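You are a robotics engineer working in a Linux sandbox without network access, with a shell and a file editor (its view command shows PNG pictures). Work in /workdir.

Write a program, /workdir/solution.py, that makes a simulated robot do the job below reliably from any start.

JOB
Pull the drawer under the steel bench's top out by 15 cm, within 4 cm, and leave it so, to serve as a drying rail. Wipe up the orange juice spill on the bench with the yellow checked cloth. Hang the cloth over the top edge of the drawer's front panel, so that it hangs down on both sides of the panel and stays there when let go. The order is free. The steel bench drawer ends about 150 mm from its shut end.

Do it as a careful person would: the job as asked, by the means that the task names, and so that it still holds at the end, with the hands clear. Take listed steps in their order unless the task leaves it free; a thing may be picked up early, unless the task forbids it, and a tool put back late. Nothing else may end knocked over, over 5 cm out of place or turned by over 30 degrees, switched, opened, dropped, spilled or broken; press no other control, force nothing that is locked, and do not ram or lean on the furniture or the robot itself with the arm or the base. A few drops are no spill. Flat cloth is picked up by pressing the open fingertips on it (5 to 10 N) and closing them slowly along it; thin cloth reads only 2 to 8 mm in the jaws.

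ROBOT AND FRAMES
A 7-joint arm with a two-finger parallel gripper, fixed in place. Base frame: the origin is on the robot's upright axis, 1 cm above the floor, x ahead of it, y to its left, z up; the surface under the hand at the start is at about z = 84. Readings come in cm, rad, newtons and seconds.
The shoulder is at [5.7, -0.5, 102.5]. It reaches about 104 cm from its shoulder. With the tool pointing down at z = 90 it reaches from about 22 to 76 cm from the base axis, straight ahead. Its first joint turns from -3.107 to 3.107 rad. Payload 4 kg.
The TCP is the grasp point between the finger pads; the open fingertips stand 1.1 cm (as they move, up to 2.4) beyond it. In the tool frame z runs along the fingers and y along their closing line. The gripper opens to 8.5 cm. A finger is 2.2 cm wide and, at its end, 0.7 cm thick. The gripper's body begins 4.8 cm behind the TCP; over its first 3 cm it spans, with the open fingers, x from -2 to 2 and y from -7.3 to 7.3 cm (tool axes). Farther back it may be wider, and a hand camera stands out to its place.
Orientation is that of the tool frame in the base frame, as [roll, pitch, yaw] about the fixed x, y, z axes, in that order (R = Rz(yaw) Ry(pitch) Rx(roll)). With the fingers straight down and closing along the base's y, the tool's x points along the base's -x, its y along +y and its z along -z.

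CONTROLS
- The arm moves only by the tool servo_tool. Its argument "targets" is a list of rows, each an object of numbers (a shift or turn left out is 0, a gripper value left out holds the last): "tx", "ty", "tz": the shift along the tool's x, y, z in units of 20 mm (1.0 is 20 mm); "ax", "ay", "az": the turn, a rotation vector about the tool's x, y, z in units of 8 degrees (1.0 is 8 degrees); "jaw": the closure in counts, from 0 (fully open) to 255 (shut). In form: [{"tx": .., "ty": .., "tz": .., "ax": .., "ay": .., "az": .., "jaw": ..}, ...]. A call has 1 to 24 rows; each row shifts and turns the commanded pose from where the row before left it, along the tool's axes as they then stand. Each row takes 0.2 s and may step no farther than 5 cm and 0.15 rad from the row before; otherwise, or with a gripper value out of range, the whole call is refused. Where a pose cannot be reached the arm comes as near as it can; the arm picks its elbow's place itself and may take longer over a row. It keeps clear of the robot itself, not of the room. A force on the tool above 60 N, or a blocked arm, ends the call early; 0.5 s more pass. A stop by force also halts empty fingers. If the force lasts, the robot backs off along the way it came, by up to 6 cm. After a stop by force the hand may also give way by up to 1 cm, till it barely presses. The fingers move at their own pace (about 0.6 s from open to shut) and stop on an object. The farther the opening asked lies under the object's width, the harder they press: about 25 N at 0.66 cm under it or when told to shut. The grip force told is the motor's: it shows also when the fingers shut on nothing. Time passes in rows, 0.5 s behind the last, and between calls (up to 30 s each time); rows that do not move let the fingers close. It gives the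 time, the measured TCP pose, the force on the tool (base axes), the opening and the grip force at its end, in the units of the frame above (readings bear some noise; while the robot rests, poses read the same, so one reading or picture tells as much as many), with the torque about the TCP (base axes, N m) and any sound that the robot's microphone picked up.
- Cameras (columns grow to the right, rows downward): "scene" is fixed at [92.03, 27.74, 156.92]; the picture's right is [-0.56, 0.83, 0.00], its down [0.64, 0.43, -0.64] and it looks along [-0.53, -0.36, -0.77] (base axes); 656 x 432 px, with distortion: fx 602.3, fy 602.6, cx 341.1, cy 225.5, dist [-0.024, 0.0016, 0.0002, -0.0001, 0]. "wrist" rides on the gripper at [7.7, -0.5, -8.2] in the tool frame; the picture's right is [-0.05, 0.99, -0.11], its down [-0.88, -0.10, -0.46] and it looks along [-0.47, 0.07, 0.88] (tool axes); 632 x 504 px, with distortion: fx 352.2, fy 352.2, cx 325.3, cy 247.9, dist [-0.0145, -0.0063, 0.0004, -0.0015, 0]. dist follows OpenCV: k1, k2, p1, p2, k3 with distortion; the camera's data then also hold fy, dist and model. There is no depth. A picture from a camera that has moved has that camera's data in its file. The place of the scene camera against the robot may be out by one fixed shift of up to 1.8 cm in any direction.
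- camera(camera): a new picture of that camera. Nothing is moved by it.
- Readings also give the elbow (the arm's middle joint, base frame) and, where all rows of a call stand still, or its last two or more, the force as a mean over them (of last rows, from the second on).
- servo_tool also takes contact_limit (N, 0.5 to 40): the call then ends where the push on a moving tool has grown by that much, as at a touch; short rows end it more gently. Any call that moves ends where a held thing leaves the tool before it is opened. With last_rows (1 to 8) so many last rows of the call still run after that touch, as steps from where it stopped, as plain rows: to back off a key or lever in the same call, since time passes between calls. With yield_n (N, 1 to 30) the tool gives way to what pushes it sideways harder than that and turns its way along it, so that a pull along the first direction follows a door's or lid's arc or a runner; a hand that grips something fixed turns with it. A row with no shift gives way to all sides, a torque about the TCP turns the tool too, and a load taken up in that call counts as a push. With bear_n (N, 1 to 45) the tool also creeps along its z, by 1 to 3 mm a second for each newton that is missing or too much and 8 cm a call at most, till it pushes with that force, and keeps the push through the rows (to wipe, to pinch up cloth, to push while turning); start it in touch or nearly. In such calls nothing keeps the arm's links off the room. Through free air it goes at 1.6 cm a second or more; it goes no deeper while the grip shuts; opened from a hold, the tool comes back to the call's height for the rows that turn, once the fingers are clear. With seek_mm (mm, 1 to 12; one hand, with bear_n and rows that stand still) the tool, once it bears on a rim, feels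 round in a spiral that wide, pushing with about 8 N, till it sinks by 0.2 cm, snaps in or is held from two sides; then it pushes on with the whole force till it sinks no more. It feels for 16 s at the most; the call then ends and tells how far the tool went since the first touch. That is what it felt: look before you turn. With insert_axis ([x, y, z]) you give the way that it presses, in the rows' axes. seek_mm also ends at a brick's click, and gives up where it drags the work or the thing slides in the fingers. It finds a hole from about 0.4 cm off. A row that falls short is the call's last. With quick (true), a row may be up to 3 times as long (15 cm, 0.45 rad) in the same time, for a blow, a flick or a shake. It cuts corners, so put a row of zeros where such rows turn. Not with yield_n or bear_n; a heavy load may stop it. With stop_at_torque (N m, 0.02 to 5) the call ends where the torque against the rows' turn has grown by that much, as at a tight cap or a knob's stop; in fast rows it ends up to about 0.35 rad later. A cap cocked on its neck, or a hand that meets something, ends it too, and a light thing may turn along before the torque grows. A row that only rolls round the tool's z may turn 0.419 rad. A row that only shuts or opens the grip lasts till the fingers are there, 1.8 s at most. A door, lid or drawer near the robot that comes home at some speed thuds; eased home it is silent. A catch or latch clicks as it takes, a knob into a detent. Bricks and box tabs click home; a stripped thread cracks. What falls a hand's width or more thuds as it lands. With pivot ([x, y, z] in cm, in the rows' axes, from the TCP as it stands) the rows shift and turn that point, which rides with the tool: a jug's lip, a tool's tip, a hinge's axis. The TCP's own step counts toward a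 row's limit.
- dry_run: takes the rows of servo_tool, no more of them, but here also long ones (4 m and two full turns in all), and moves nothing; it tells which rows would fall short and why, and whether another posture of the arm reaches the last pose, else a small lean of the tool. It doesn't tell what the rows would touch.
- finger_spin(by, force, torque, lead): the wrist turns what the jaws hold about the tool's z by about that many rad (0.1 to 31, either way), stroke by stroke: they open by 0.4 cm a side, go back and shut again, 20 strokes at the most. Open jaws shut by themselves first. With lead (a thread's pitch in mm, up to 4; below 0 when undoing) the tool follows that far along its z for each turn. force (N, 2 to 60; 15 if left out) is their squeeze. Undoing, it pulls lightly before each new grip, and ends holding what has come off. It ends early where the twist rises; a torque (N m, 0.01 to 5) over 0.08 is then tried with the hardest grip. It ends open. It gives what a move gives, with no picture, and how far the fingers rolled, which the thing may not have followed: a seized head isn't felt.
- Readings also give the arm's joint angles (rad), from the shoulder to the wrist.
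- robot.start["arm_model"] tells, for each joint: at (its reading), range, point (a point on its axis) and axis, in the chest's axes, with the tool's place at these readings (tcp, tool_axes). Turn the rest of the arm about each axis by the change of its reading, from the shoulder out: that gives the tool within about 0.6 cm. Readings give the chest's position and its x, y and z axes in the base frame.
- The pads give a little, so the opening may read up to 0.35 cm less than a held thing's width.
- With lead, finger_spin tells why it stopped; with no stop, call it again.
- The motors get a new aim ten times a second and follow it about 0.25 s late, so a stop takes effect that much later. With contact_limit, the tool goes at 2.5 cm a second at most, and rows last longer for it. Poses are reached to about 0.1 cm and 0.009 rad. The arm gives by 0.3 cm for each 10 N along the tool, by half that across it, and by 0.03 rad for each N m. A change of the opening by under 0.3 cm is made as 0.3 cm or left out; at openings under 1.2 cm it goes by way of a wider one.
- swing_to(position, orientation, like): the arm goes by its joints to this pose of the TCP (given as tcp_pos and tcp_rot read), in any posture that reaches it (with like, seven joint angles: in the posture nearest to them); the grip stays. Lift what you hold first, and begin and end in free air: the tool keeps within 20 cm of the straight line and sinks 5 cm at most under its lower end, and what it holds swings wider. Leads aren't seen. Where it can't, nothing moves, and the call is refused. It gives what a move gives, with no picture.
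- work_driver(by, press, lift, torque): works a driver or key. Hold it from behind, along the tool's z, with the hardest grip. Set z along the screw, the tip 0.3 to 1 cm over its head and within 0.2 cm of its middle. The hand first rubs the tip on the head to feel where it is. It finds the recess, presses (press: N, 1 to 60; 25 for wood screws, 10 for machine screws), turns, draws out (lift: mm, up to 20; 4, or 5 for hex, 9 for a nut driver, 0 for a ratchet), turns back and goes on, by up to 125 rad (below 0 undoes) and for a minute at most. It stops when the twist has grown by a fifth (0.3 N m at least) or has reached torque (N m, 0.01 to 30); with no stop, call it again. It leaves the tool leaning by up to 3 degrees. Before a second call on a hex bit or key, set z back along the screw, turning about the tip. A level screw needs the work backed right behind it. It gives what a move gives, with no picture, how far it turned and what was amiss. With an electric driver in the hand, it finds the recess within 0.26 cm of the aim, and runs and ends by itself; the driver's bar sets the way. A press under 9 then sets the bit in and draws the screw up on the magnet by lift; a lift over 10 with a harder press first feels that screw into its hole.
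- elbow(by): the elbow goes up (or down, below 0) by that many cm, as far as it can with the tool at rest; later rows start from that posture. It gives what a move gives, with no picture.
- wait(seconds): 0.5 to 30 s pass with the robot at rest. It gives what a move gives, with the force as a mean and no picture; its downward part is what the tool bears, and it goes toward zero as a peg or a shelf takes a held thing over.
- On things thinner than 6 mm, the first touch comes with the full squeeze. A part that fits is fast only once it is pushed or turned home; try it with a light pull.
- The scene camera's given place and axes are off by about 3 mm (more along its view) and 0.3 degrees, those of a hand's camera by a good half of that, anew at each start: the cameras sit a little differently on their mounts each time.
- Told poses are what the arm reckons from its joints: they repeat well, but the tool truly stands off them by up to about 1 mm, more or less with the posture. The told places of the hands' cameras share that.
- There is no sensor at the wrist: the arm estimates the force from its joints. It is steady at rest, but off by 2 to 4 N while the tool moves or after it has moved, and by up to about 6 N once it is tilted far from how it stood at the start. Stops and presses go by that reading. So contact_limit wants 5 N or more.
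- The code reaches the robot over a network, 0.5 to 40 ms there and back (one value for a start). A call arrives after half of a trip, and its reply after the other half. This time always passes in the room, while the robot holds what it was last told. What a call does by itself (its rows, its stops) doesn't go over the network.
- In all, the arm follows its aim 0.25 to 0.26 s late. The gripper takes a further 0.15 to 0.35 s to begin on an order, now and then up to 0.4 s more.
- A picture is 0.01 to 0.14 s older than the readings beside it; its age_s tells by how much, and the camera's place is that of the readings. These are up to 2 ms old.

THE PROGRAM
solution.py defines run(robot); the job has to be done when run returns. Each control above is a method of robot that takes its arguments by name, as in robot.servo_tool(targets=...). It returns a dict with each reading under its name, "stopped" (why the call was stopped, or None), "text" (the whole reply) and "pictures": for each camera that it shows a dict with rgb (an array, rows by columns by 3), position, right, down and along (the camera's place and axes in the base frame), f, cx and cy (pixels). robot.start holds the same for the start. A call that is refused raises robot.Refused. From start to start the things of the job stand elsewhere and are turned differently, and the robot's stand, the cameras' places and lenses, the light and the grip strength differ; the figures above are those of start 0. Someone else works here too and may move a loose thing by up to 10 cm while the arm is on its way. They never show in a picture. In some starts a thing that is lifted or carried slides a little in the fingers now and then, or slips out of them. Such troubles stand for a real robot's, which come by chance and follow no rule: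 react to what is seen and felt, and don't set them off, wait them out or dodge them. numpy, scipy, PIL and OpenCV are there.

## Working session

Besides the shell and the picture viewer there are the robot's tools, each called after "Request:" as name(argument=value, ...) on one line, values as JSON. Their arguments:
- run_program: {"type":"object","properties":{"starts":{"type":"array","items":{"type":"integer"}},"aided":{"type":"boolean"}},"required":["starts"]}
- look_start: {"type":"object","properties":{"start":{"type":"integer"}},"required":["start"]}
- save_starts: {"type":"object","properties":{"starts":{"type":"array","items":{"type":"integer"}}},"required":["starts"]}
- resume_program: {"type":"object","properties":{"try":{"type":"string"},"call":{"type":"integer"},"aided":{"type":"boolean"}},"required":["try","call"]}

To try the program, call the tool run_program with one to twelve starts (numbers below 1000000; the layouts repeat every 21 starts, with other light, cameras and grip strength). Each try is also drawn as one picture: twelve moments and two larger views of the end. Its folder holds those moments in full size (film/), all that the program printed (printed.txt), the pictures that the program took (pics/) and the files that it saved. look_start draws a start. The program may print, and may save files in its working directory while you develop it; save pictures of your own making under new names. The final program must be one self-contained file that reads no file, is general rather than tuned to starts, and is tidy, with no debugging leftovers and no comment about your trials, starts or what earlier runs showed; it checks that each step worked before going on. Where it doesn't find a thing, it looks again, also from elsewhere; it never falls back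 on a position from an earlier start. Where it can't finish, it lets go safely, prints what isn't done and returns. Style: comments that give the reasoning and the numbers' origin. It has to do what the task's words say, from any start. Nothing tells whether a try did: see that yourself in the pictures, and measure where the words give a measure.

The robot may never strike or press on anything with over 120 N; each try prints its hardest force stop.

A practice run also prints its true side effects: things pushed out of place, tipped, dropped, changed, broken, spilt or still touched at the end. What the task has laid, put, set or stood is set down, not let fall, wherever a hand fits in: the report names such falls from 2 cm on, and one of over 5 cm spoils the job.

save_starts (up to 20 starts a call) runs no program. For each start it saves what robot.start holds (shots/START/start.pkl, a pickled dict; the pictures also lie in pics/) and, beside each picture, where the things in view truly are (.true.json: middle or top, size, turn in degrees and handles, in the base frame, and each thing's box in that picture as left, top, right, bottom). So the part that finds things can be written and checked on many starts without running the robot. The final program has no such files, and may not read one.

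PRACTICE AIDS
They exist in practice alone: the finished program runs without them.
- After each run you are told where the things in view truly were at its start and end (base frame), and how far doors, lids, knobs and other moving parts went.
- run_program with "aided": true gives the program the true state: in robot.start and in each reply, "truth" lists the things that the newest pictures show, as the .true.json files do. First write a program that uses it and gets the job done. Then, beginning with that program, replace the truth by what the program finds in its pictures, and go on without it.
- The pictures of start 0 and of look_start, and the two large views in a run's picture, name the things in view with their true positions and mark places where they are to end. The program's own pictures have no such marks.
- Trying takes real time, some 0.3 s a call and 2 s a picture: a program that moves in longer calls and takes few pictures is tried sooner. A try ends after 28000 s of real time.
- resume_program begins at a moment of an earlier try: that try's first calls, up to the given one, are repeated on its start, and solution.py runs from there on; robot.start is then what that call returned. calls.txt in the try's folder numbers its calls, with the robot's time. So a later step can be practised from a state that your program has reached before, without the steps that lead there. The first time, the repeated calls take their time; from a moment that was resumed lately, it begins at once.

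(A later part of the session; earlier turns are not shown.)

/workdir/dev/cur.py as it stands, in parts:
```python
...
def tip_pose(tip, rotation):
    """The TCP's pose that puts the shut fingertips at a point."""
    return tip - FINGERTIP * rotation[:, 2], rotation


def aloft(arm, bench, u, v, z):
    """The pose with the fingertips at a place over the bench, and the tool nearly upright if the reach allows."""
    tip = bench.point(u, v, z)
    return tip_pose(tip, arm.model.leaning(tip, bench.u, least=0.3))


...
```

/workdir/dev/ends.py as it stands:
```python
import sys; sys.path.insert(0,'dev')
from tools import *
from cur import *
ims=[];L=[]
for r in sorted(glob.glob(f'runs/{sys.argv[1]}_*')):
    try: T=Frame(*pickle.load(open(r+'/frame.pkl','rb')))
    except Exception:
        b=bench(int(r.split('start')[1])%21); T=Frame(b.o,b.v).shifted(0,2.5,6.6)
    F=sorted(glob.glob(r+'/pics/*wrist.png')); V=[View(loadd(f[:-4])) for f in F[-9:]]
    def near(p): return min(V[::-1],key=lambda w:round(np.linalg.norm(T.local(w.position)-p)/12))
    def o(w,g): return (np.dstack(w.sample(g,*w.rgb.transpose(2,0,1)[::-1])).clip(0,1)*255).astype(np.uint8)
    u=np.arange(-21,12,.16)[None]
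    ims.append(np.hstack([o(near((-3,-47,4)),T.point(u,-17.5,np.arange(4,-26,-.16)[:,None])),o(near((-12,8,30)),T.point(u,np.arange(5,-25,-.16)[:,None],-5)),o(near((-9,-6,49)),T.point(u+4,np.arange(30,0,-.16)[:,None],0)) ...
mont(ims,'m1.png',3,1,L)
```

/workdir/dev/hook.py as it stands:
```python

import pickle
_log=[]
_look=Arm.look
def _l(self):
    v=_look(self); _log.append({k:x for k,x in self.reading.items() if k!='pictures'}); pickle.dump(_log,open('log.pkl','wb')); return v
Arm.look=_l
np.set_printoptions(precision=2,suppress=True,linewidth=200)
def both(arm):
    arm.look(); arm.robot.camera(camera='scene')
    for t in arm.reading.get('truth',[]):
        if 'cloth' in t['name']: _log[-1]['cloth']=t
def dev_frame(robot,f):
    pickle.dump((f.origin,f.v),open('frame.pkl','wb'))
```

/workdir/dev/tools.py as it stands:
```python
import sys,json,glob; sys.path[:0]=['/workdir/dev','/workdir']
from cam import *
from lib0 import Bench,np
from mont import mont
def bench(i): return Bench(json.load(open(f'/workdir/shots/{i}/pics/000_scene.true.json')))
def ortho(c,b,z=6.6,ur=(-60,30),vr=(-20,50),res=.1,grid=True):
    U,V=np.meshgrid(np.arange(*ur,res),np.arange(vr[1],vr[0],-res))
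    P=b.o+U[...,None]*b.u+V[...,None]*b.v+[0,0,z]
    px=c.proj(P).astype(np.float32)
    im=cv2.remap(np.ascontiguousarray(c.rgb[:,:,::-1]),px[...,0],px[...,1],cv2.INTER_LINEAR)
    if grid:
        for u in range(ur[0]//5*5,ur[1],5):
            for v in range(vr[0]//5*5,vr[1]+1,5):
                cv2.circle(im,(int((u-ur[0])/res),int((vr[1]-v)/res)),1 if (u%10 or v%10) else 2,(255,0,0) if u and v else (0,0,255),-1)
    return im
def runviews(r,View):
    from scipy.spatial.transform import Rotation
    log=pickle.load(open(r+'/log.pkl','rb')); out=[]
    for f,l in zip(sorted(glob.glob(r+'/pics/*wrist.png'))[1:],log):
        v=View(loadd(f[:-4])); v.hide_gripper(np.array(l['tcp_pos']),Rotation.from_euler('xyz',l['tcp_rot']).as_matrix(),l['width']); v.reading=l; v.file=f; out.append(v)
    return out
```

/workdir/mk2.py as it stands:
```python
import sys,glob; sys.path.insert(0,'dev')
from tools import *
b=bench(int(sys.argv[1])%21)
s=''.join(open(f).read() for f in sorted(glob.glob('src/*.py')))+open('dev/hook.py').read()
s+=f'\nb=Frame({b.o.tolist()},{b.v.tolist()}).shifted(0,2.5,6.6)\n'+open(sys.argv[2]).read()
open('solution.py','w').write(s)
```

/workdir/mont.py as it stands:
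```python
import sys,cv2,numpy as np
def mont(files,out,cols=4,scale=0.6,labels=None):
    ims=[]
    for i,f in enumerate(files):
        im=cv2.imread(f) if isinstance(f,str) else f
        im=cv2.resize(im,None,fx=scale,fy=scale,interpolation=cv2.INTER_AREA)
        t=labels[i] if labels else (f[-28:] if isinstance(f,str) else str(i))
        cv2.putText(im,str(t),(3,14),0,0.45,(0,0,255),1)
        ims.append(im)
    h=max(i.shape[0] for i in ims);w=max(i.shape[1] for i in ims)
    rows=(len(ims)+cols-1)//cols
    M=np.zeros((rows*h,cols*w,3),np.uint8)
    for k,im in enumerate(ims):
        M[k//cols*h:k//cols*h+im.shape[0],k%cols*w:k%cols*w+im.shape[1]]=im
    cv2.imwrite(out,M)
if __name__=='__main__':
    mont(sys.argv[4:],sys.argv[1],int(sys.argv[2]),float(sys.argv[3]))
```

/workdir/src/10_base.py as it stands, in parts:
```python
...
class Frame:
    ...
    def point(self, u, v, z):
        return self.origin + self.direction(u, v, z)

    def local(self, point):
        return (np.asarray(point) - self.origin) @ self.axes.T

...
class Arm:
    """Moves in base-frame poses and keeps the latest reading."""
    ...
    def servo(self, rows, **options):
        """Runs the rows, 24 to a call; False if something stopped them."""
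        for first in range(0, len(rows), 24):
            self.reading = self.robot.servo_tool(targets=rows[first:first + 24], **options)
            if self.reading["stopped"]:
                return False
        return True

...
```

Request:
run_program(starts=[20,1041,2101,3126,4205,5318,6413,7529,8634,9747,10851,11960])

```text
start 20: the program ran to its end; ended at 128 s after 57 calls; force stops 0; side effects: none; picture: runs/029_start20/film.png
truly, at the start (base frame, cm): steel bench drawer middle [62.4, -58.0, 70.2], slid to 0.0 (shut 0.0, open 60.5); cleaning cloth middle [54.3, -27.6, 84.7], its own corners [[36.8, -11.7, 84.2], [38.6, -44.0, 84.2], [70.9, -42.7, 84.7], [69.0, -10.6, 85.0]], 100% lying open
truly, at the end (base frame, cm): steel bench drawer middle [47.0, -59.0, 70.2], slid to 15.41 (shut 0.0, open 60.5); cleaning cloth middle [26.4, -53.7, 76.7], its own corners [[35.0, -64.1, 68.7], [23.4, -62.8, 78.9], [23.0, -64.5, 78.5], [33.9, -42.6, 66.6]], 24% lying open; bread crumb middle [47.4, -31.3, 84.7], turned -69.0 degrees; bread crumb middle [58.1, -26.5, 84.7], turned -30.0 degrees; used paper cup middle [70.4, -58.0, 87.3], turned -122.0 degrees; teaspoon middle [40.2, -45.1, 67.0], turned 4.0 degrees; teaspoon middle [40.5, -49.1, 67.0], turned 4.0 degrees; teaspoon middle [38.7, -41.2, 67.0], turned 2.0 degrees; teaspoon middle [38.8, -52.1, 67.0], turned -1.0 degrees; bread crumb middle [71.5, -27.4, 84.7], turned 46.0 degrees; teaspoon middle [40.9, -56.2, 67.0], turned 4.0 degrees; fork middle [43.3, -61.3, 67.4], turned 4.0 degrees; fork middle [43.5, -65.1, 67.4], turned 4.0 degrees; lid middle [82.2, -25.4, 105.4], turned -126.0 degrees; fork middle [43.8, -68.9, 67.4], turned 4.0 degrees; water bottle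 middle [82.2, -25.4, 95.1], turned -126.0 degrees
truly, parts that move: steel bench drawer slides from 0 (shut) to 605 (open) mm: 0 at the start, 0 to 154.1 on the way, 154.1 at the end; cleaning pail handle turns from 93 (shut) to -93 (open) degrees: 93 at the start, 93 to 93 on the way, 93 at the end
Done.

start 1041: the program ran to its end; ended at 117 s after 51 calls; force stops 0; side effects: none; picture: runs/029_start1041/film.png
truly, at the start (base frame, cm): steel bench drawer middle [70.3, 6.0, 70.0], slid to 0.0 (shut 0.0, open 60.5); cleaning cloth middle [42.8, 21.4, 84.5], its own corners [[19.3, 19.8, 84.0], [43.8, -1.3, 84.0], [65.3, 22.7, 84.5], [40.9, 43.7, 84.7]], 100% lying open; bread crumb middle [52.8, 34.5, 84.5], turned 135.0 degrees; bread crumb middle [46.6, 42.4, 84.5], turned 41.0 degrees; bread crumb middle [52.9, 38.3, 84.5], turned 152.0 degrees; bread crumb middle [59.1, 37.4, 84.4], turned 117.0 degrees; bread crumb middle [55.9, 42.9, 84.5], turned 16.0 degrees; bread crumb middle [52.8, 46.9, 84.5], turned 88.0 degrees; water bottle middle [63.7, 45.9, 94.8], turned -82.0 degrees; crumpled tissue middle [56.0, 52.2, 85.8]; pump bottle of dish soap middle [76.4, 34.1, 91.0], turned -78.0 degrees; used paper cup middle [75.6, 12.0, 87.1], turned -60.0 degrees
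truly, at the end (base frame, cm): steel bench drawer middle [60.6, -5.5, 70.0], slid to 15.1 (shut 0.0, open 60.5); cleaning cloth middle [43.0, -17.6, 76.9], its own corners [[50.8, -15.7, 66.5], [46.1, -24.0, 76.2], [46.6, -25.3, 73.0], [45.5, -8.0, 67.3]], 17% lying open; teaspoon middle [47.5, 1.0, 66.8], turned 55.0 degrees; teaspoon middle [43.1, 1.7, 66.8], turned 50.0 degrees; teaspoon middle [48.7, -3.1, 66.8], turned 50.0 degrees; bread crumb middle [41.3, 34.2, 84.5], turned 26.0 degrees; teaspoon middle [51.5, -5.5, 66.8], turned 50.0 degrees; bread crumb middle [53.8, 34.8, 84.5], turned 133.0 degrees; teaspoon middle [54.3, -7.9, 66.8], turned 50.0 degrees; fork middle [59.6, -9.7, 67.2], turned 50.0 degrees; bread crumb middle [44.0, 38.1, 84.5], turned 36.0 degrees; bread crumb middle [52.9, 38.3, 84.5], turned 152.0 degrees; bread crumb middle [59.1, 37.4, 84.4], turned 117.0 degrees; fork middle [62.5, -12.2, 67.2], turned 50.0 degrees
truly, parts that move: steel bench drawer slides from 0 (shut) to 605 (open) mm: 0 at the start, 0 to 151 on the way, 151 at the end; cleaning pail handle turns from 93 (shut) to -93 (open) degrees: 93 at the start, 93 to 93 on the way, 93 at the end; pump bottle of dish soap pump slides from 0 (shut) to 13 (open) mm: -0 at the start, -0 to -0 on the way, -0 at the end
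Done.

start 2101: the program ran to its end; ended at 106 s after 51 calls; force stops 0; side effects: none; picture: runs/029_start2101/film.png
truly, at the start (base frame, cm): steel bench drawer middle [56.1, -61.3, 71.4], slid to 0.0 (shut 0.0, open 60.5); cleaning cloth middle [49.5, -30.5, 85.8], its own corners [[32.8, -13.8, 85.3], [33.1, -46.2, 85.3], [65.4, -46.5, 85.8], [65.0, -14.3, 85.9]], 100% lying open; bread crumb middle [67.6, -20.5, 85.9], turned 49.0 degrees; bread crumb middle [67.4, -29.7, 85.9], turned 82.0 degrees; pump bottle of dish soap pump middle [73.2, -37.0, 101.4], slid to -0.0 (shut 0.0, open 1.3); bread crumb middle [71.3, -24.7, 85.8], turned -11.0 degrees; lid middle [78.0, -26.7, 106.5], turned -90.0 degrees; bread crumb middle [72.3, -19.2, 85.9], turned 119.0 degrees; water bottle middle [78.0, -26.7, 96.2], turned -90.0 degrees; bread crumb middle [73.1, -30.7, 85.7], turned 62.0 degrees; pump bottle of dish soap middle [73.4, -38.0, 92.4], turned -81.0 degrees; used paper cup middle [57.1, -55.8, 88.5], turned -108.0 degrees; crumpled tissue middle [81.3, -20.1, 87.1]
truly, at the end (base frame, cm): steel bench drawer middle [40.7, -61.6, 71.4], slid to 15.36 (shut 0.0, open 60.5); cleaning cloth middle [20.6, -56.6, 77.6], its own corners [[27.0, -63.3, 67.7], [18.3, -64.6, 81.1], [16.2, -64.4, 80.5], [28.1, -53.9, 67.7]], 19% lying open; used paper cup middle [57.4, -56.0, 88.5], turned -103.0 degrees; pump bottle of dish soap pump middle [73.2, -37.0, 101.4], slid to -0.0 (shut 0.0, open 1.3); teaspoon middle [34.6, -47.4, 68.1], turned 1.0 degrees; teaspoon middle [34.6, -43.7, 68.1], turned 1.0 degrees; teaspoon middle [32.4, -50.6, 68.1], turned -4.0 degrees; teaspoon middle [34.8, -54.8, 68.1], turned 1.0 degrees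; pump bottle of dish soap middle [73.4, -38.0, 92.4], turned -81.0 degrees; teaspoon middle [34.8, -58.5, 68.1], turned 1.0 degrees; fork middle [36.9, -63.6, 68.5], turned 1.0 degrees; used fork middle [61.5, -73.2, 86.6], turned -93.0 degrees; fork middle [37.0, -67.4, 68.5], turned 1.0 degrees; lid middle [78.0, -26.7, 106.5], turned -90.0 degrees
truly, parts that move: steel bench drawer slides from 0 (shut) to 605 (open) mm: 0 at the start, 0 to 153.6 on the way, 153.6 at the end; pump bottle of dish soap pump slides from 0 (shut) to 13 (open) mm: -0 at the start, -0 to -0 on the way, -0 at the end; cleaning pail handle turns from 93 (shut) to -93 (open) degrees: 93 at the start, 93 to 93 on the way, 93 at the end
Done.

start 3126: the program ran to its end; ended at 109 s after 51 calls; force stops 0; side effects: none; picture: runs/029_start3126/film.png
truly, at the start (base frame, cm): steel bench drawer middle [63.5, -55.9, 70.7], slid to 0.0 (shut 0.0, open 60.5); cleaning cloth middle [53.8, -25.9, 85.2], its own corners [[35.5, -11.0, 84.7], [39.1, -43.2, 84.7], [71.2, -40.2, 85.2], [67.5, -8.2, 85.4]], 100% lying open; used paper cup middle [65.5, -49.4, 87.8], turned -130.0 degrees; bread crumb middle [71.6, -23.6, 85.1], turned 51.0 degrees
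truly, at the end (base frame, cm): steel bench drawer middle [49.0, -57.6, 70.7], slid to 14.6 (shut 0.0, open 60.5); cleaning cloth middle [27.4, -53.2, 75.2], its own corners [[32.0, -57.9, 67.3], [26.2, -61.6, 67.0], [24.5, -60.6, 64.7], [34.9, -61.6, 71.5]], 22% lying open; used paper cup middle [65.5, -49.4, 87.8], turned -130.0 degrees; bread crumb middle [66.0, -23.3, 85.2], turned 55.0 degrees; teaspoon middle [41.5, -44.1, 67.5], turned 7.0 degrees; teaspoon middle [41.9, -47.8, 67.5], turned 7.0 degrees; teaspoon middle [41.1, -40.4, 67.5], turned 7.0 degrees; bread crumb middle [64.1, -18.8, 85.2], turned -63.0 degrees; teaspoon middle [42.4, -51.5, 67.5], turned 7.0 degrees; teaspoon middle [42.8, -55.1, 67.5], turned 7.0 degrees; bread crumb middle [71.6, -23.6, 85.1], turned 51.0 degrees; fork middle [45.4, -60.1, 67.9], turned 7.0 degrees; bread crumb middle [67.9, -17.1, 85.2], turned -10.0 degrees; fork middle [45.8, -63.8, 67.9], turned 7.0 degrees; bread crumb middle [65.6, -12.3, 85.2], turned 85.0 degrees; bread crumb middle [72.0, -17.3, 85.2], turned 4.0 degrees
truly, parts that move: steel bench drawer slides from 0 (shut) to 605 (open) mm: 0 at the start, 0 to 146 on the way, 146 at the end; cleaning pail handle turns from 93 (shut) to -93 (open) degrees: 93 at the start, 93 to 93 on the way, 93 at the end; pump bottle of dish soap pump slides from 0 (shut) to 13 (open) mm: -0 at the start, -0 to -0 on the way, -0 at the end
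Done.

start 4205: the program ran to its end; ended at 125 s after 52 calls; force stops 0; side effects: none; picture: runs/029_start4205/film.png
truly, at the start (base frame, cm): steel bench drawer middle [73.7, 49.5, 70.3], slid to 0.0 (shut 0.0, open 60.5); cleaning cloth middle [42.2, 47.1, 84.8], its own corners [[23.5, 32.8, 84.3], [55.5, 28.7, 84.3], [60.2, 60.7, 84.8], [28.3, 64.6, 85.8]], 100% lying open
truly, at the end (base frame, cm): steel bench drawer middle [71.9, 34.8, 70.3], slid to 14.76 (shut 0.0, open 60.5); cleaning cloth middle [63.0, 15.3, 78.2], its own corners [[66.0, 21.2, 67.7], [71.0, 11.3, 78.5], [71.7, 10.6, 77.3], [63.3, 20.8, 72.2]], 22% lying open; bread crumb middle [45.6, 39.7, 84.8], turned 80.0 degrees; bread crumb middle [48.4, 43.5, 84.8], turned -135.0 degrees; bread crumb middle [49.3, 45.7, 84.8], turned 18.0 degrees; bread crumb middle [44.6, 58.5, 84.8], turned 149.0 degrees; used paper cup middle [67.5, 64.7, 87.4], turned -19.0 degrees; teaspoon middle [57.0, 30.7, 67.1], turned 83.0 degrees; teaspoon middle [53.2, 31.2, 67.1], turned 83.0 degrees; teaspoon middle [60.7, 30.3, 67.1], turned 83.0 degrees; teaspoon middle [64.1, 27.0, 67.1], turned 82.0 degrees; bread crumb middle [40.5, 62.0, 84.8], turned 149.0 degrees; teaspoon middle [68.0, 29.4, 67.1], turned 83.0 degrees; bread crumb middle [45.2, 66.4, 84.7], turned 146.0 degrees; fork middle [73.4, 30.8, 67.5], turned 83.0 degrees; bread crumb middle [41.0, 66.2, 84.8], turned 109.0 degrees
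truly, parts that move: steel bench drawer slides from 0 (shut) to 605 (open) mm: 0 at the start, 0 to 147.6 on the way, 147.6 at the end; cleaning pail handle turns from 93 (shut) to -93 (open) degrees: 93 at the start, 93 to 93 on the way, 93 at the end
Done.

start 5318: the program ran to its end; ended at 114 s after 51 calls; force stops 0; side effects: none; picture: runs/029_start5318/film.png
truly, at the start (base frame, cm): steel bench drawer middle [73.7, 49.5, 70.3], slid to 0.0 (shut 0.0, open 60.5); cleaning cloth middle [42.2, 47.1, 84.8], its own corners [[23.5, 32.8, 84.3], [55.5, 28.7, 84.3], [60.2, 60.7, 84.8], [28.3, 64.6, 85.8]], 100% lying open; bread crumb middle [41.0, 66.2, 84.8], turned 109.0 degrees; bread crumb middle [45.2, 66.4, 84.7], turned 146.0 degrees
truly, at the end (base frame, cm): steel bench drawer middle [72.0, 35.4, 70.3], slid to 14.21 (shut 0.0, open 60.5); cleaning cloth middle [63.9, 16.3, 76.8], its own corners [[68.9, 25.0, 66.7], [72.4, 12.0, 79.9], [71.7, 10.5, 78.6], [55.4, 23.9, 66.7]], 22% lying open; bread crumb middle [50.1, 44.1, 84.8], turned -159.0 degrees; bread crumb middle [46.4, 40.3, 84.8], turned 94.0 degrees; bread crumb middle [52.4, 50.2, 84.8], turned 77.0 degrees; bread crumb middle [46.6, 57.6, 84.8], turned 151.0 degrees; bread crumb middle [42.5, 61.8, 84.8], turned 153.0 degrees; teaspoon middle [57.1, 31.3, 67.1], turned 83.0 degrees; teaspoon middle [53.4, 31.7, 67.1], turned 83.0 degrees; teaspoon middle [60.7, 30.8, 67.1], turned 83.0 degrees; teaspoon middle [64.1, 27.6, 67.1], turned 82.0 degrees; teaspoon middle [68.1, 30.0, 67.1], turned 83.0 degrees; bread crumb middle [45.2, 66.4, 84.7], turned 146.0 degrees; bread crumb middle [41.0, 66.2, 84.8], turned 109.0 degrees; fork middle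 [73.5, 31.3, 67.5], turned 83.0 degrees; fork middle [77.3, 30.9, 67.5], turned 83.0 degrees
truly, parts that move: steel bench drawer slides from 0 (shut) to 605 (open) mm: 0 at the start, 0 to 142.1 on the way, 142.1 at the end; cleaning pail handle turns from 93 (shut) to -93 (open) degrees: 93 at the start, 93 to 93 on the way, 93 at the end
Done.

start 6413: the program ran to its end; ended at 121 s after 51 calls; force stops 0; side effects: none; picture: runs/029_start6413/film.png
truly, at the start (base frame, cm): cleaning cloth middle [63.8, 12.0, 86.0], its own corners [[40.2, 11.6, 85.5], [63.6, -10.7, 85.5], [86.3, 12.2, 86.0], [63.0, 34.2, 87.2]], 100% lying open; bread crumb middle [70.0, 36.4, 86.0], turned 138.0 degrees; bread crumb middle [73.4, 35.6, 86.0], turned 25.0 degrees; bread crumb middle [76.5, 24.5, 86.0], turned 102.0 degrees; bread crumb middle [76.2, 29.4, 86.0], turned 90.0 degrees; bread crumb middle [80.7, 29.6, 85.9], turned 81.0 degrees; crumpled tissue middle [78.5, 42.1, 87.3]; water bottle middle [90.9, 31.3, 96.3], turned -80.0 degrees
truly, at the end (base frame, cm): steel bench drawer middle [80.3, -15.6, 71.5], slid to 14.84 (shut 0.0, open 60.5); cleaning cloth middle [62.4, -26.7, 77.8], its own corners [[67.1, -26.7, 67.9], [66.4, -35.0, 76.7], [65.8, -35.9, 75.0], [64.2, -17.2, 68.1]], 17% lying open; bread crumb middle [66.2, 8.1, 86.0], turned 46.0 degrees; bread crumb middle [68.5, 8.9, 86.0], turned 3.0 degrees; used paper cup middle [94.0, 5.8, 88.6], turned -82.0 degrees; teaspoon middle [65.9, -10.0, 68.3], turned 47.0 degrees; teaspoon middle [68.6, -12.6, 68.3], turned 47.0 degrees; teaspoon middle [63.2, -7.5, 68.3], turned 47.0 degrees; teaspoon middle [71.3, -15.1, 68.3], turned 47.0 degrees; bread crumb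 middle [76.5, 24.5, 86.0], turned 102.0 degrees; teaspoon middle [73.9, -17.7, 68.3], turned 47.0 degrees; fork middle [79.1, -19.8, 68.7], turned 47.0 degrees; fork middle [81.9, -22.4, 68.7], turned 47.0 degrees; bread crumb middle [76.2, 29.4, 86.0], turned 90.0 degrees; bread crumb middle [80.7, 29.6, 85.9], turned 81.0 degrees; fork middle [84.6, -25.0, 68.7], turned 47.0 degrees
truly, parts that move: steel bench drawer slides from 0 (shut) to 605 (open) mm: 0 at the start, 0 to 148.4 on the way, 148.4 at the end; cleaning pail handle turns from 93 (shut) to -93 (open) degrees: 93 at the start, 93 to 93 on the way, 93 at the end; pump bottle of dish soap pump slides from 0 (shut) to 13 (open) mm: -0 at the start, -0 to -0 on the way, -0 at the end
Done.

start 7529: the program ran to its end; ended at 114 s after 53 calls; force stops 0; side effects: none; picture: runs/029_start7529/film.png
truly, at the start (base frame, cm): steel bench drawer middle [82.6, -13.0, 69.9], slid to 0.0 (shut 0.0, open 60.5); cleaning cloth middle [58.7, 7.5, 84.4], its own corners [[35.3, 10.7, 83.8], [55.1, -14.9, 83.8], [81.0, 4.4, 84.3], [61.2, 29.8, 84.6]], 100% lying open
truly, at the end (base frame, cm): steel bench drawer middle [71.0, -22.1, 69.9], slid to 14.74 (shut 0.0, open 60.5); cleaning cloth middle [52.5, -30.6, 76.2], its own corners [[60.8, -29.5, 66.2], [55.5, -40.6, 75.7], [54.1, -40.0, 75.1], [56.1, -20.9, 66.5]], 18% lying open; used paper cup middle [86.2, -4.2, 87.0], turned 6.0 degrees; teaspoon middle [55.3, -11.6, 66.7], turned 38.0 degrees; teaspoon middle [58.2, -20.8, 66.7], turned 25.0 degrees; teaspoon middle [64.5, -23.2, 66.7], turned 38.0 degrees; fork middle [69.3, -26.1, 67.0], turned 38.0 degrees; fork middle [71.6, -29.1, 67.0], turned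 38.0 degrees; fork middle [74.0, -32.0, 67.0], turned 38.0 degrees
truly, parts that move: steel bench drawer slides from 0 (shut) to 605 (open) mm: 0 at the start, 0 to 147.4 on the way, 147.4 at the end; cleaning pail handle turns from 93 (shut) to -93 (open) degrees: 93 at the start, 93 to 93 on the way, 93 at the end; pump bottle of dish soap pump slides from 0 (shut) to 13 (open) mm: -0 at the start, -0 to -0 on the way, -0 at the end
Done.

start 8634: the program ran to its end; ended at 110 s after 51 calls; force stops 0; side effects: none; picture: runs/029_start8634/film.png
truly, at the start (base frame, cm): steel bench drawer middle [83.9, 2.0, 70.9], slid to 0.0 (shut 0.0, open 60.5); cleaning cloth middle [56.6, 17.9, 85.4], its own corners [[33.0, 16.7, 84.9], [57.2, -4.8, 84.9], [79.1, 18.9, 85.4], [55.0, 40.2, 85.5]], 100% lying open
truly, at the end (base frame, cm): steel bench drawer middle [74.1, -9.1, 70.9], slid to 14.85 (shut 0.0, open 60.5); cleaning cloth middle [56.7, -21.0, 77.3], its own corners [[61.6, -21.0, 67.2], [59.4, -27.5, 77.4], [59.2, -27.5, 74.0], [59.4, -13.7, 67.5]], 16% lying open; teaspoon middle [59.5, -4.1, 67.7], turned 49.0 degrees; teaspoon middle [54.8, -3.8, 67.7], turned 53.0 degrees; teaspoon middle [63.3, -6.2, 67.7], turned 58.0 degrees; teaspoon middle [65.0, -9.0, 67.7], turned 49.0 degrees; teaspoon middle [67.8, -11.4, 67.7], turned 49.0 degrees; bread crumb middle [64.2, 34.2, 85.4], turned 142.0 degrees; fork middle [73.0, -13.3, 68.1], turned 49.0 degrees; bread crumb middle [68.0, 34.4, 85.4], turned 160.0 degrees; fork middle [75.9, -15.8, 68.1], turned 49.0 degrees; bread crumb middle [68.7, 37.6, 85.4], turned 142.0 degrees
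truly, parts that move: steel bench drawer slides from 0 (shut) to 605 (open) mm: 0 at the start, 0 to 148.5 on the way, 148.5 at the end; cleaning pail handle turns from 93 (shut) to -93 (open) degrees: 93 at the start, 93 to 93 on the way, 93 at the end; pump bottle of dish soap pump slides from 0 (shut) to 13 (open) mm: -0 at the start, -0 to -0 on the way, -0 at the end
Done.

start 9747: the program ran to its end; ended at 115 s after 52 calls; force stops 0; side effects: none; picture: runs/029_start9747/film.png
truly, at the start (base frame, cm): steel bench drawer middle [83.9, 2.0, 70.9], slid to 0.0 (shut 0.0, open 60.5); cleaning cloth middle [56.6, 17.9, 85.4], its own corners [[33.0, 16.7, 84.9], [57.2, -4.8, 84.9], [79.1, 18.9, 85.4], [55.0, 40.2, 85.5]], 100% lying open
truly, at the end (base frame, cm): steel bench drawer middle [73.9, -9.3, 70.9], slid to 15.07 (shut 0.0, open 60.5); cleaning cloth middle [56.9, -21.0, 76.9], its own corners [[65.1, -20.9, 67.3], [59.7, -28.1, 77.2], [59.6, -28.9, 72.4], [62.8, -13.2, 67.5]], 20% lying open; used paper cup middle [88.0, 12.0, 88.0], turned -62.0 degrees; teaspoon middle [59.3, -4.2, 67.7], turned 49.0 degrees; teaspoon middle [63.2, -6.4, 67.7], turned 58.0 degrees; teaspoon middle [64.9, -9.1, 67.7], turned 49.0 degrees; teaspoon middle [54.7, -4.0, 67.7], turned 53.0 degrees; teaspoon middle [67.6, -11.6, 67.7], turned 49.0 degrees; fork middle [72.9, -13.5, 68.1], turned 49.0 degrees; fork middle [75.7, -16.0, 68.1], turned 49.0 degrees; pump bottle of dish soap pump middle [88.0, 29.5, 100.9], slid to -0.0 (shut 0.0, open 1.3); fork middle [78.6, -18.5, 68.1], turned 49.0 degrees; pump bottle of dish soap middle [89.0, 29.3, 91.9], turned -12.0 degrees
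truly, parts that move: steel bench drawer slides from 0 (shut) to 605 (open) mm: 0 at the start, 0 to 150.7 on the way, 150.7 at the end; cleaning pail handle turns from 93 (shut) to -93 (open) degrees: 93 at the start, 93 to 93 on the way, 93 at the end; pump bottle of dish soap pump slides from 0 (shut) to 13 (open) mm: -0 at the start, -0 to -0 on the way, -0 at the end
Done.

start 10851: the program ran to its end; ended at 120 s after 51 calls; force stops 0; side effects: none; picture: runs/029_start10851/film.png
truly, at the start (base frame, cm): steel bench drawer middle [84.3, -13.7, 70.7], slid to 0.0 (shut 0.0, open 60.5); cleaning cloth middle [59.2, 5.4, 85.1], its own corners [[35.7, 7.2, 84.6], [56.9, -17.2, 84.6], [81.7, 3.6, 85.1], [60.4, 27.8, 85.8]], 100% lying open
truly, at the end (base frame, cm): steel bench drawer middle [73.0, -23.7, 70.7], slid to 15.04 (shut 0.0, open 60.5); cleaning cloth middle [54.6, -32.6, 77.0], its own corners [[65.2, -30.7, 67.0], [56.9, -40.9, 80.0], [57.6, -43.3, 76.8], [54.7, -25.6, 67.0]], 20% lying open; teaspoon middle [59.1, -16.8, 67.4], turned 41.0 degrees; teaspoon middle [61.6, -19.6, 67.4], turned 41.0 degrees; teaspoon middle [56.8, -14.9, 67.4], turned 50.0 degrees; teaspoon middle [64.0, -22.4, 67.4], turned 41.0 degrees; teaspoon middle [66.5, -25.1, 67.4], turned 41.0 degrees; fork middle [71.4, -27.7, 67.8], turned 41.0 degrees; fork middle [73.9, -30.6, 67.8], turned 41.0 degrees; fork middle [76.5, -33.4, 67.8], turned 41.0 degrees
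truly, parts that move: steel bench drawer slides from 0 (shut) to 605 (open) mm: 0 at the start, 0 to 150.4 on the way, 150.4 at the end; cleaning pail handle turns from 93 (shut) to -93 (open) degrees: 93 at the start, 93 to 93 on the way, 93 at the end
Done.

start 11960: the program ran to its end; ended at 109 s after 51 calls; force stops 0; side effects: none; picture: runs/029_start11960/film.png
truly, at the start (base frame, cm): steel bench drawer middle [82.6, -13.0, 69.9], slid to 0.0 (shut 0.0, open 60.5); cleaning cloth middle [58.7, 7.5, 84.4], its own corners [[35.3, 10.7, 83.8], [55.1, -14.9, 83.8], [81.0, 4.4, 84.3], [61.2, 29.8, 84.6]], 100% lying open
truly, at the end (base frame, cm): steel bench drawer middle [70.6, -22.5, 69.9], slid to 15.31 (shut 0.0, open 60.5); cleaning cloth middle [51.7, -30.9, 75.8], its own corners [[59.3, -30.9, 66.2], [52.9, -38.1, 78.4], [54.3, -40.6, 72.5], [57.8, -24.4, 66.2]], 19% lying open; used paper cup middle [86.2, -4.2, 87.0], turned 6.0 degrees; bread crumb middle [64.4, 17.0, 84.3], turned 21.0 degrees; teaspoon middle [58.5, -13.3, 66.7], turned 36.0 degrees; teaspoon middle [54.9, -11.9, 66.7], turned 38.0 degrees; teaspoon middle [57.7, -21.2, 66.7], turned 25.0 degrees; bread crumb middle [65.4, 21.4, 84.4], turned 78.0 degrees; teaspoon middle [64.0, -23.6, 66.7], turned 38.0 degrees; bread crumb middle [68.6, 22.0, 84.4], turned -34.0 degrees; fork middle [68.8, -26.4, 67.0], turned 38.0 degrees; bread crumb middle [76.4, 21.5, 84.4], turned 79.0 degrees; fork middle [71.2, -29.4, 67.0], turned 38.0 degrees; bread crumb middle [65.4, 26.0, 84.3], turned 141.0 degrees
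truly, parts that move: steel bench drawer slides from 0 (shut) to 605 (open) mm: 0 at the start, 0 to 153.1 on the way, 153.1 at the end; cleaning pail handle turns from 93 (shut) to -93 (open) degrees: 93 at the start, 93 to 93 on the way, 93 at the end; pump bottle of dish soap pump slides from 0 (shut) to 13 (open) mm: -0 at the start, -0 to -0 on the way, -0 at the end
Done.
```

Request:
save_starts(starts=[20])

```text
shots/20: start.pkl, pics/000_scene.true.json, pics/000_wrist.true.json
```

```bash
cd /workdir && cp solution.py solution_029.py && rm -rf src_v3 && cp -r src src_v3 && python dev/ends.py 029
```

```text
(no output)
```

View /workdir/m1.png

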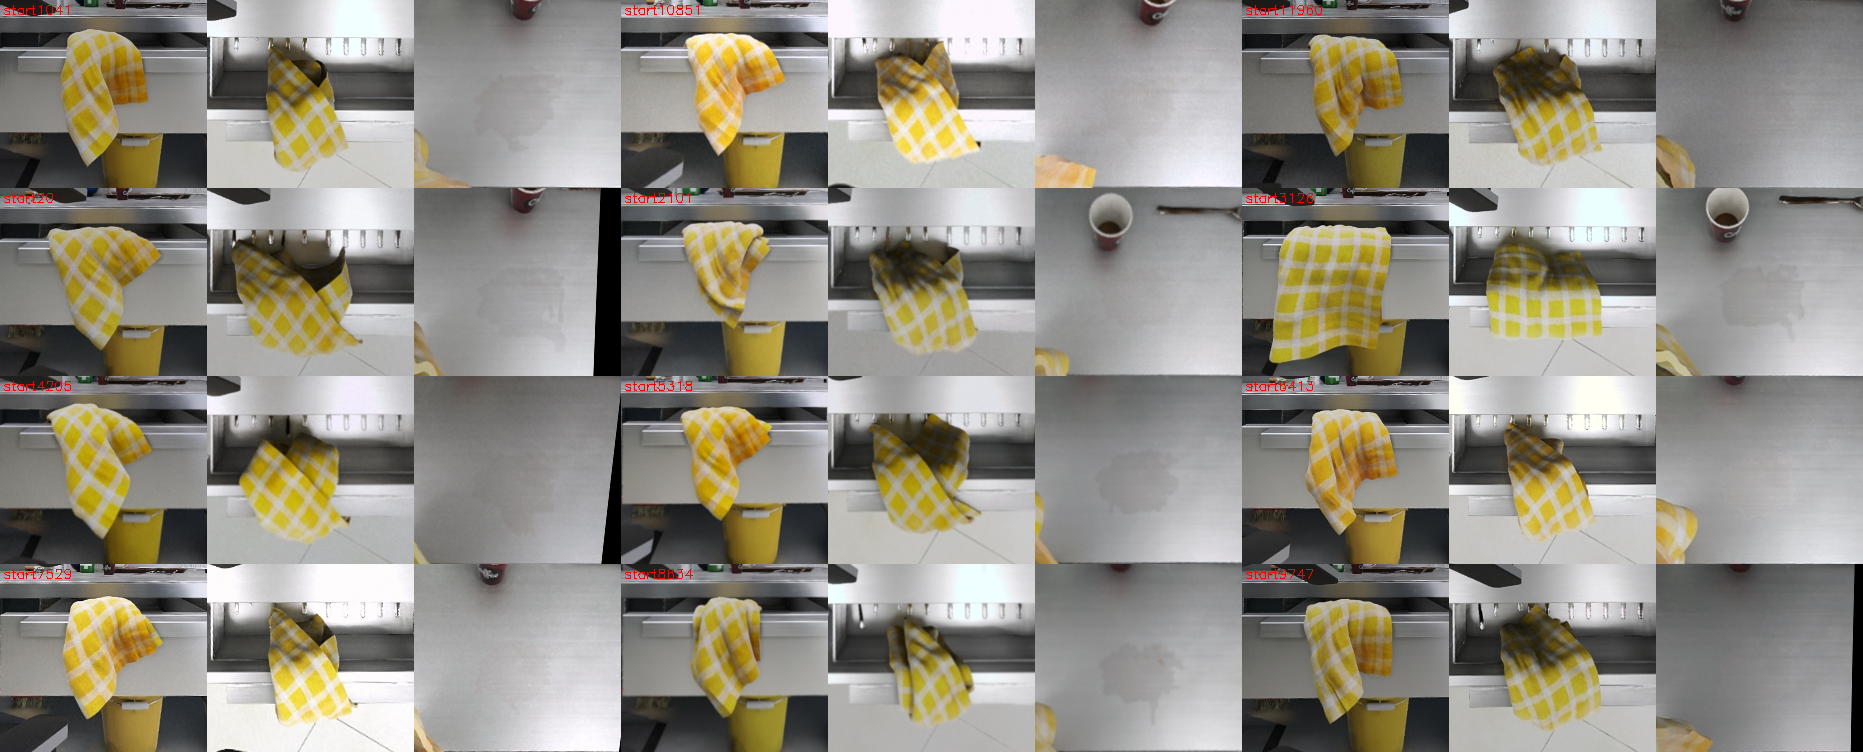

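```bash
cd /workdir && sed -n 28,42p runs/029_start5318/calls.txt; ls runs/029_start5318/film; sed -n 28,44p runs/029_start20/calls.txt | tr '\n' ';'; echo; sed -n 28,40p runs/029_start6413/calls.txt | tr '\n' ';'
```

```text
28 59.8 s swing_to
29 59.9 s camera
30 62.9 s swing_to
31 64.0 s servo_tool
32 64.0 s camera
33 65.1 s servo_tool
34 72.1 s servo_tool
35 74.4 s servo_tool
36 80.1 s servo_tool
37 80.8 s servo_tool
38 85.9 s servo_tool
39 89.0 s servo_tool
40 91.2 s servo_tool
41 91.2 s camera
42 94.4 s servo_tool
00_0s.png
01_17s.png
02_23s.png
03_36s.png
04_43s.png
05_56s.png
06_63s.png
07_80s.png
08_86s.png
09_99s.png
10_106s.png
11_114s.png
28 59.2 s swing_to;29 59.2 s camera;30 61.6 s swing_to;31 62.7 s servo_tool;32 62.7 s camera;33 63.7 s servo_tool;34 69.5 s servo_tool;35 72.6 s servo_tool;36 78.1 s servo_tool;37 79.0 s servo_tool;38 84.2 s servo_tool;39 87.1 s servo_tool;40 89.4 s servo_tool;41 89.4 s camera;42 93.2 s servo_tool;43 98.5 s servo_tool;44 99.7 s servo_tool;
28 57.3 s swing_to;29 57.3 s camera;30 60.7 s swing_to;31 62.1 s servo_tool;32 62.1 s camera;33 63.1 s servo_tool;34 73.8 s servo_tool;35 80.6 s servo_tool;36 87.0 s servo_tool;37 87.9 s servo_tool;38 93.2 s servo_tool;39 96.9 s servo_tool;40 99.4 s servo_tool;
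```

View /workdir/runs/029_start5318/film.png

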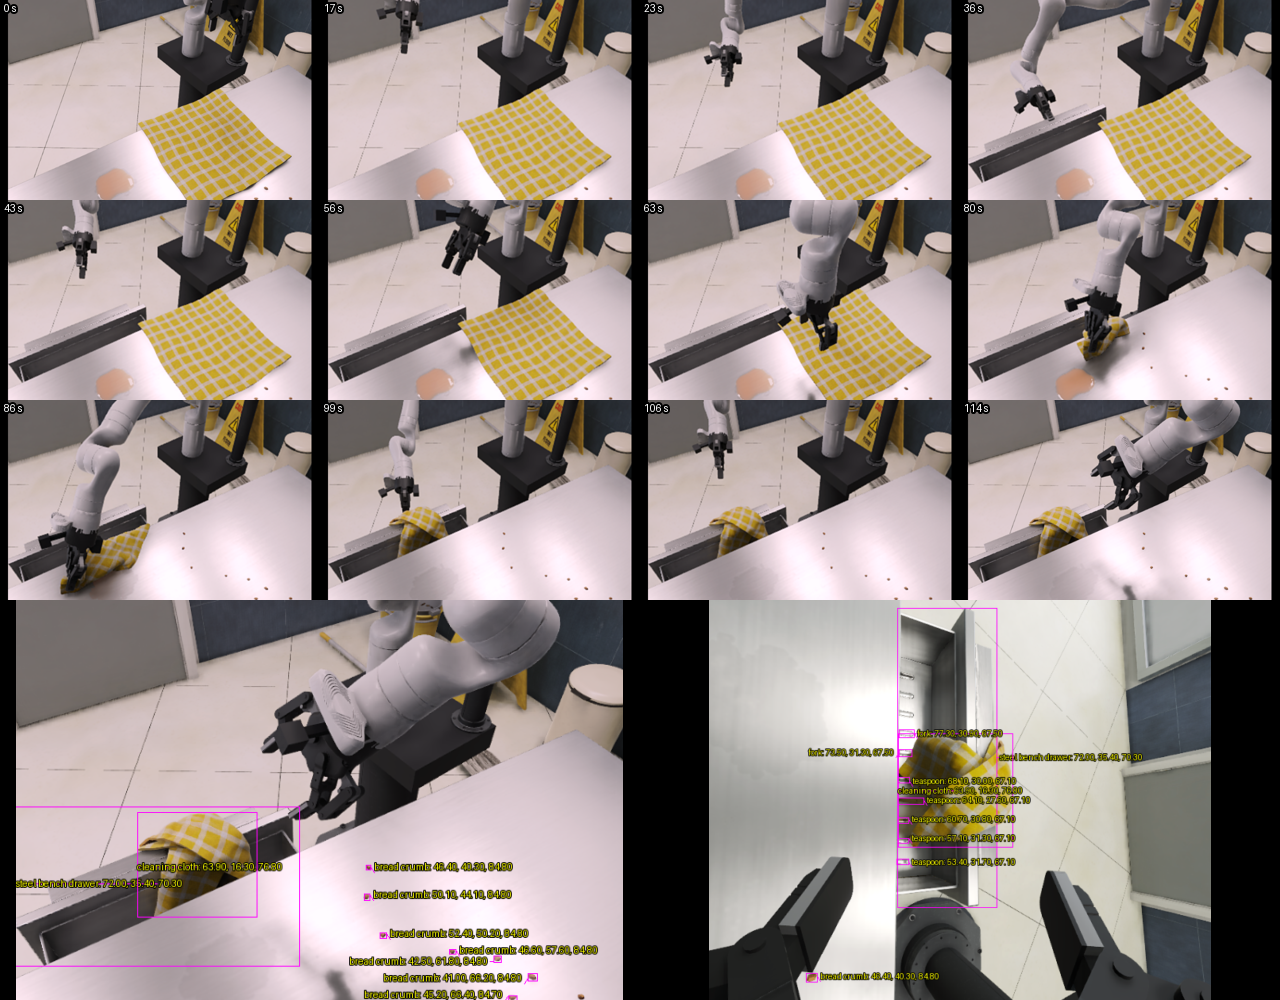

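```bash
cd /workdir && cat > dev/r2.py <<'E'
def crumbs(robot):
    r=robot.camera(camera='scene')
    print(b.local(np.array(r['tcp_pos'])).round() if 'tcp_pos' in r else '', sorted(tuple(b.local(np.array(t['centre'])).round(1).tolist()) for t in r['truth'] if 'crumb' in t['name']))
def run(robot):
    robot.start["pictures"]=robot.camera(camera="wrist")["pictures"]; arm=Arm(robot); bench=b
    place=b.local(arm.position)[:2]; way=np.array([-36.5,26.3])-place; rotation=arm.rotation
    rows=arm.rows([(bench.point(*(place + 0.38 * way), 13), rotation),tip_pose(bench.point(*(place + 0.9 * way), 24), rotation),aloft(arm, bench, *(place + way), 35.3),aloft(arm,bench,-19,-3,35.3)],3.)
    crumbs(robot)
    for k in range(0,len(rows),3):
        arm.servo(rows[k:k+3]); print(b.local(arm.position).round(),end=''); crumbs(robot)
E
python mk2.py 5 dev/r2.py
```

```text
(no output)
```

Request:
resume_program(try="029_start5318", call=34, aided=true)

```text
start 5318: the program ran to its end; ended at 84 s after 22 calls; force stops 0; side effects: cloth is still touched; picture: runs/031_start5318/film.png
truly, at the start (base frame, cm): steel bench drawer middle [73.7, 49.5, 70.3], slid to 0.0 (shut 0.0, open 60.5); cleaning cloth middle [42.2, 47.1, 84.8], its own corners [[23.5, 32.8, 84.3], [55.5, 28.7, 84.3], [60.2, 60.7, 84.8], [28.3, 64.6, 85.8]], 100% lying open; bread crumb middle [41.0, 66.2, 84.8], turned 109.0 degrees; bread crumb middle [45.2, 66.4, 84.7], turned 146.0 degrees
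truly, at the end (base frame, cm): steel bench drawer middle [72.0, 35.4, 70.3], slid to 14.21 (shut 0.0, open 60.5); cleaning cloth middle [56.8, 22.8, 97.4], its own corners [[60.0, 16.6, 80.4], [61.5, 22.0, 98.3], [63.9, 19.6, 101.5], [57.7, 24.2, 80.6]], 15% lying open; bread crumb middle [52.8, 39.5, 84.8], turned 35.0 degrees
truly, parts that move: steel bench drawer slides from 0 (shut) to 605 (open) mm: 0 at the start, 0 to 142.1 on the way, 142.1 at the end
 [(-37.9, 38.1, 0.3), (-34.5, 33.2, 0.3), (-30.3, 33.9, 0.2)]
[-22.  17.   8.] [(-37.9, 38.1, 0.3), (-34.5, 33.2, 0.3), (-30.3, 33.9, 0.2)]
[-26.  20.  15.] [(-37.9, 38.1, 0.3), (-34.5, 33.2, 0.3), (-30.3, 33.9, 0.2)]
[-28.  21.  18.] [(-37.9, 38.1, 0.3), (-34.5, 33.2, 0.3), (-30.3, 33.9, 0.2)]
[-28.  21.  18.] [(-37.9, 38.1, 0.3), (-34.5, 33.2, 0.3), (-30.3, 33.9, 0.2)]
[-30.  22.  24.] [(-37.9, 38.1, 0.3), (-34.5, 33.2, 0.3), (-32.5, 29.1, 0.3), (-31.8, 26.4, 0.3), (-30.3, 33.9, 0.2)]
[-27.  17.  27.] [(-41.0, 30.5, 0.3), (-37.9, 38.1, 0.3), (-34.5, 33.2, 0.3), (-32.5, 29.1, 0.3), (-30.3, 33.9, 0.2)]
[-23.  10.  27.] [(-41.0, 30.5, 0.3), (-37.9, 38.1, 0.3), (-34.5, 33.2, 0.3), (-32.5, 29.1, 0.3), (-30.3, 33.9, 0.2)]
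[-18.   3.  28.] [(-34.5, 33.2, 0.3), (-32.5, 29.1, 0.3), (-30.3, 33.9, 0.2)]
[-14.  -4.  29.] [(-19.5, 8.1, 0.3)]
[-12.  -6.  29.] [(-19.5, 8.1, 0.3)]
```

```bash
cd /workdir && cp solution_029.py solution.py; r=$(ls -d runs/*_start5318 | tail -1); python - $r <<'E'
import cv2,sys,glob
from mont import mont
fs=sorted(glob.glob(sys.argv[1]+'/pics/*scene.png'))[-12:]
mont([cv2.imread(f)[60:,250:] for f in fs],'m1.png',4,0.9)
E
```

```text
(no output)
```

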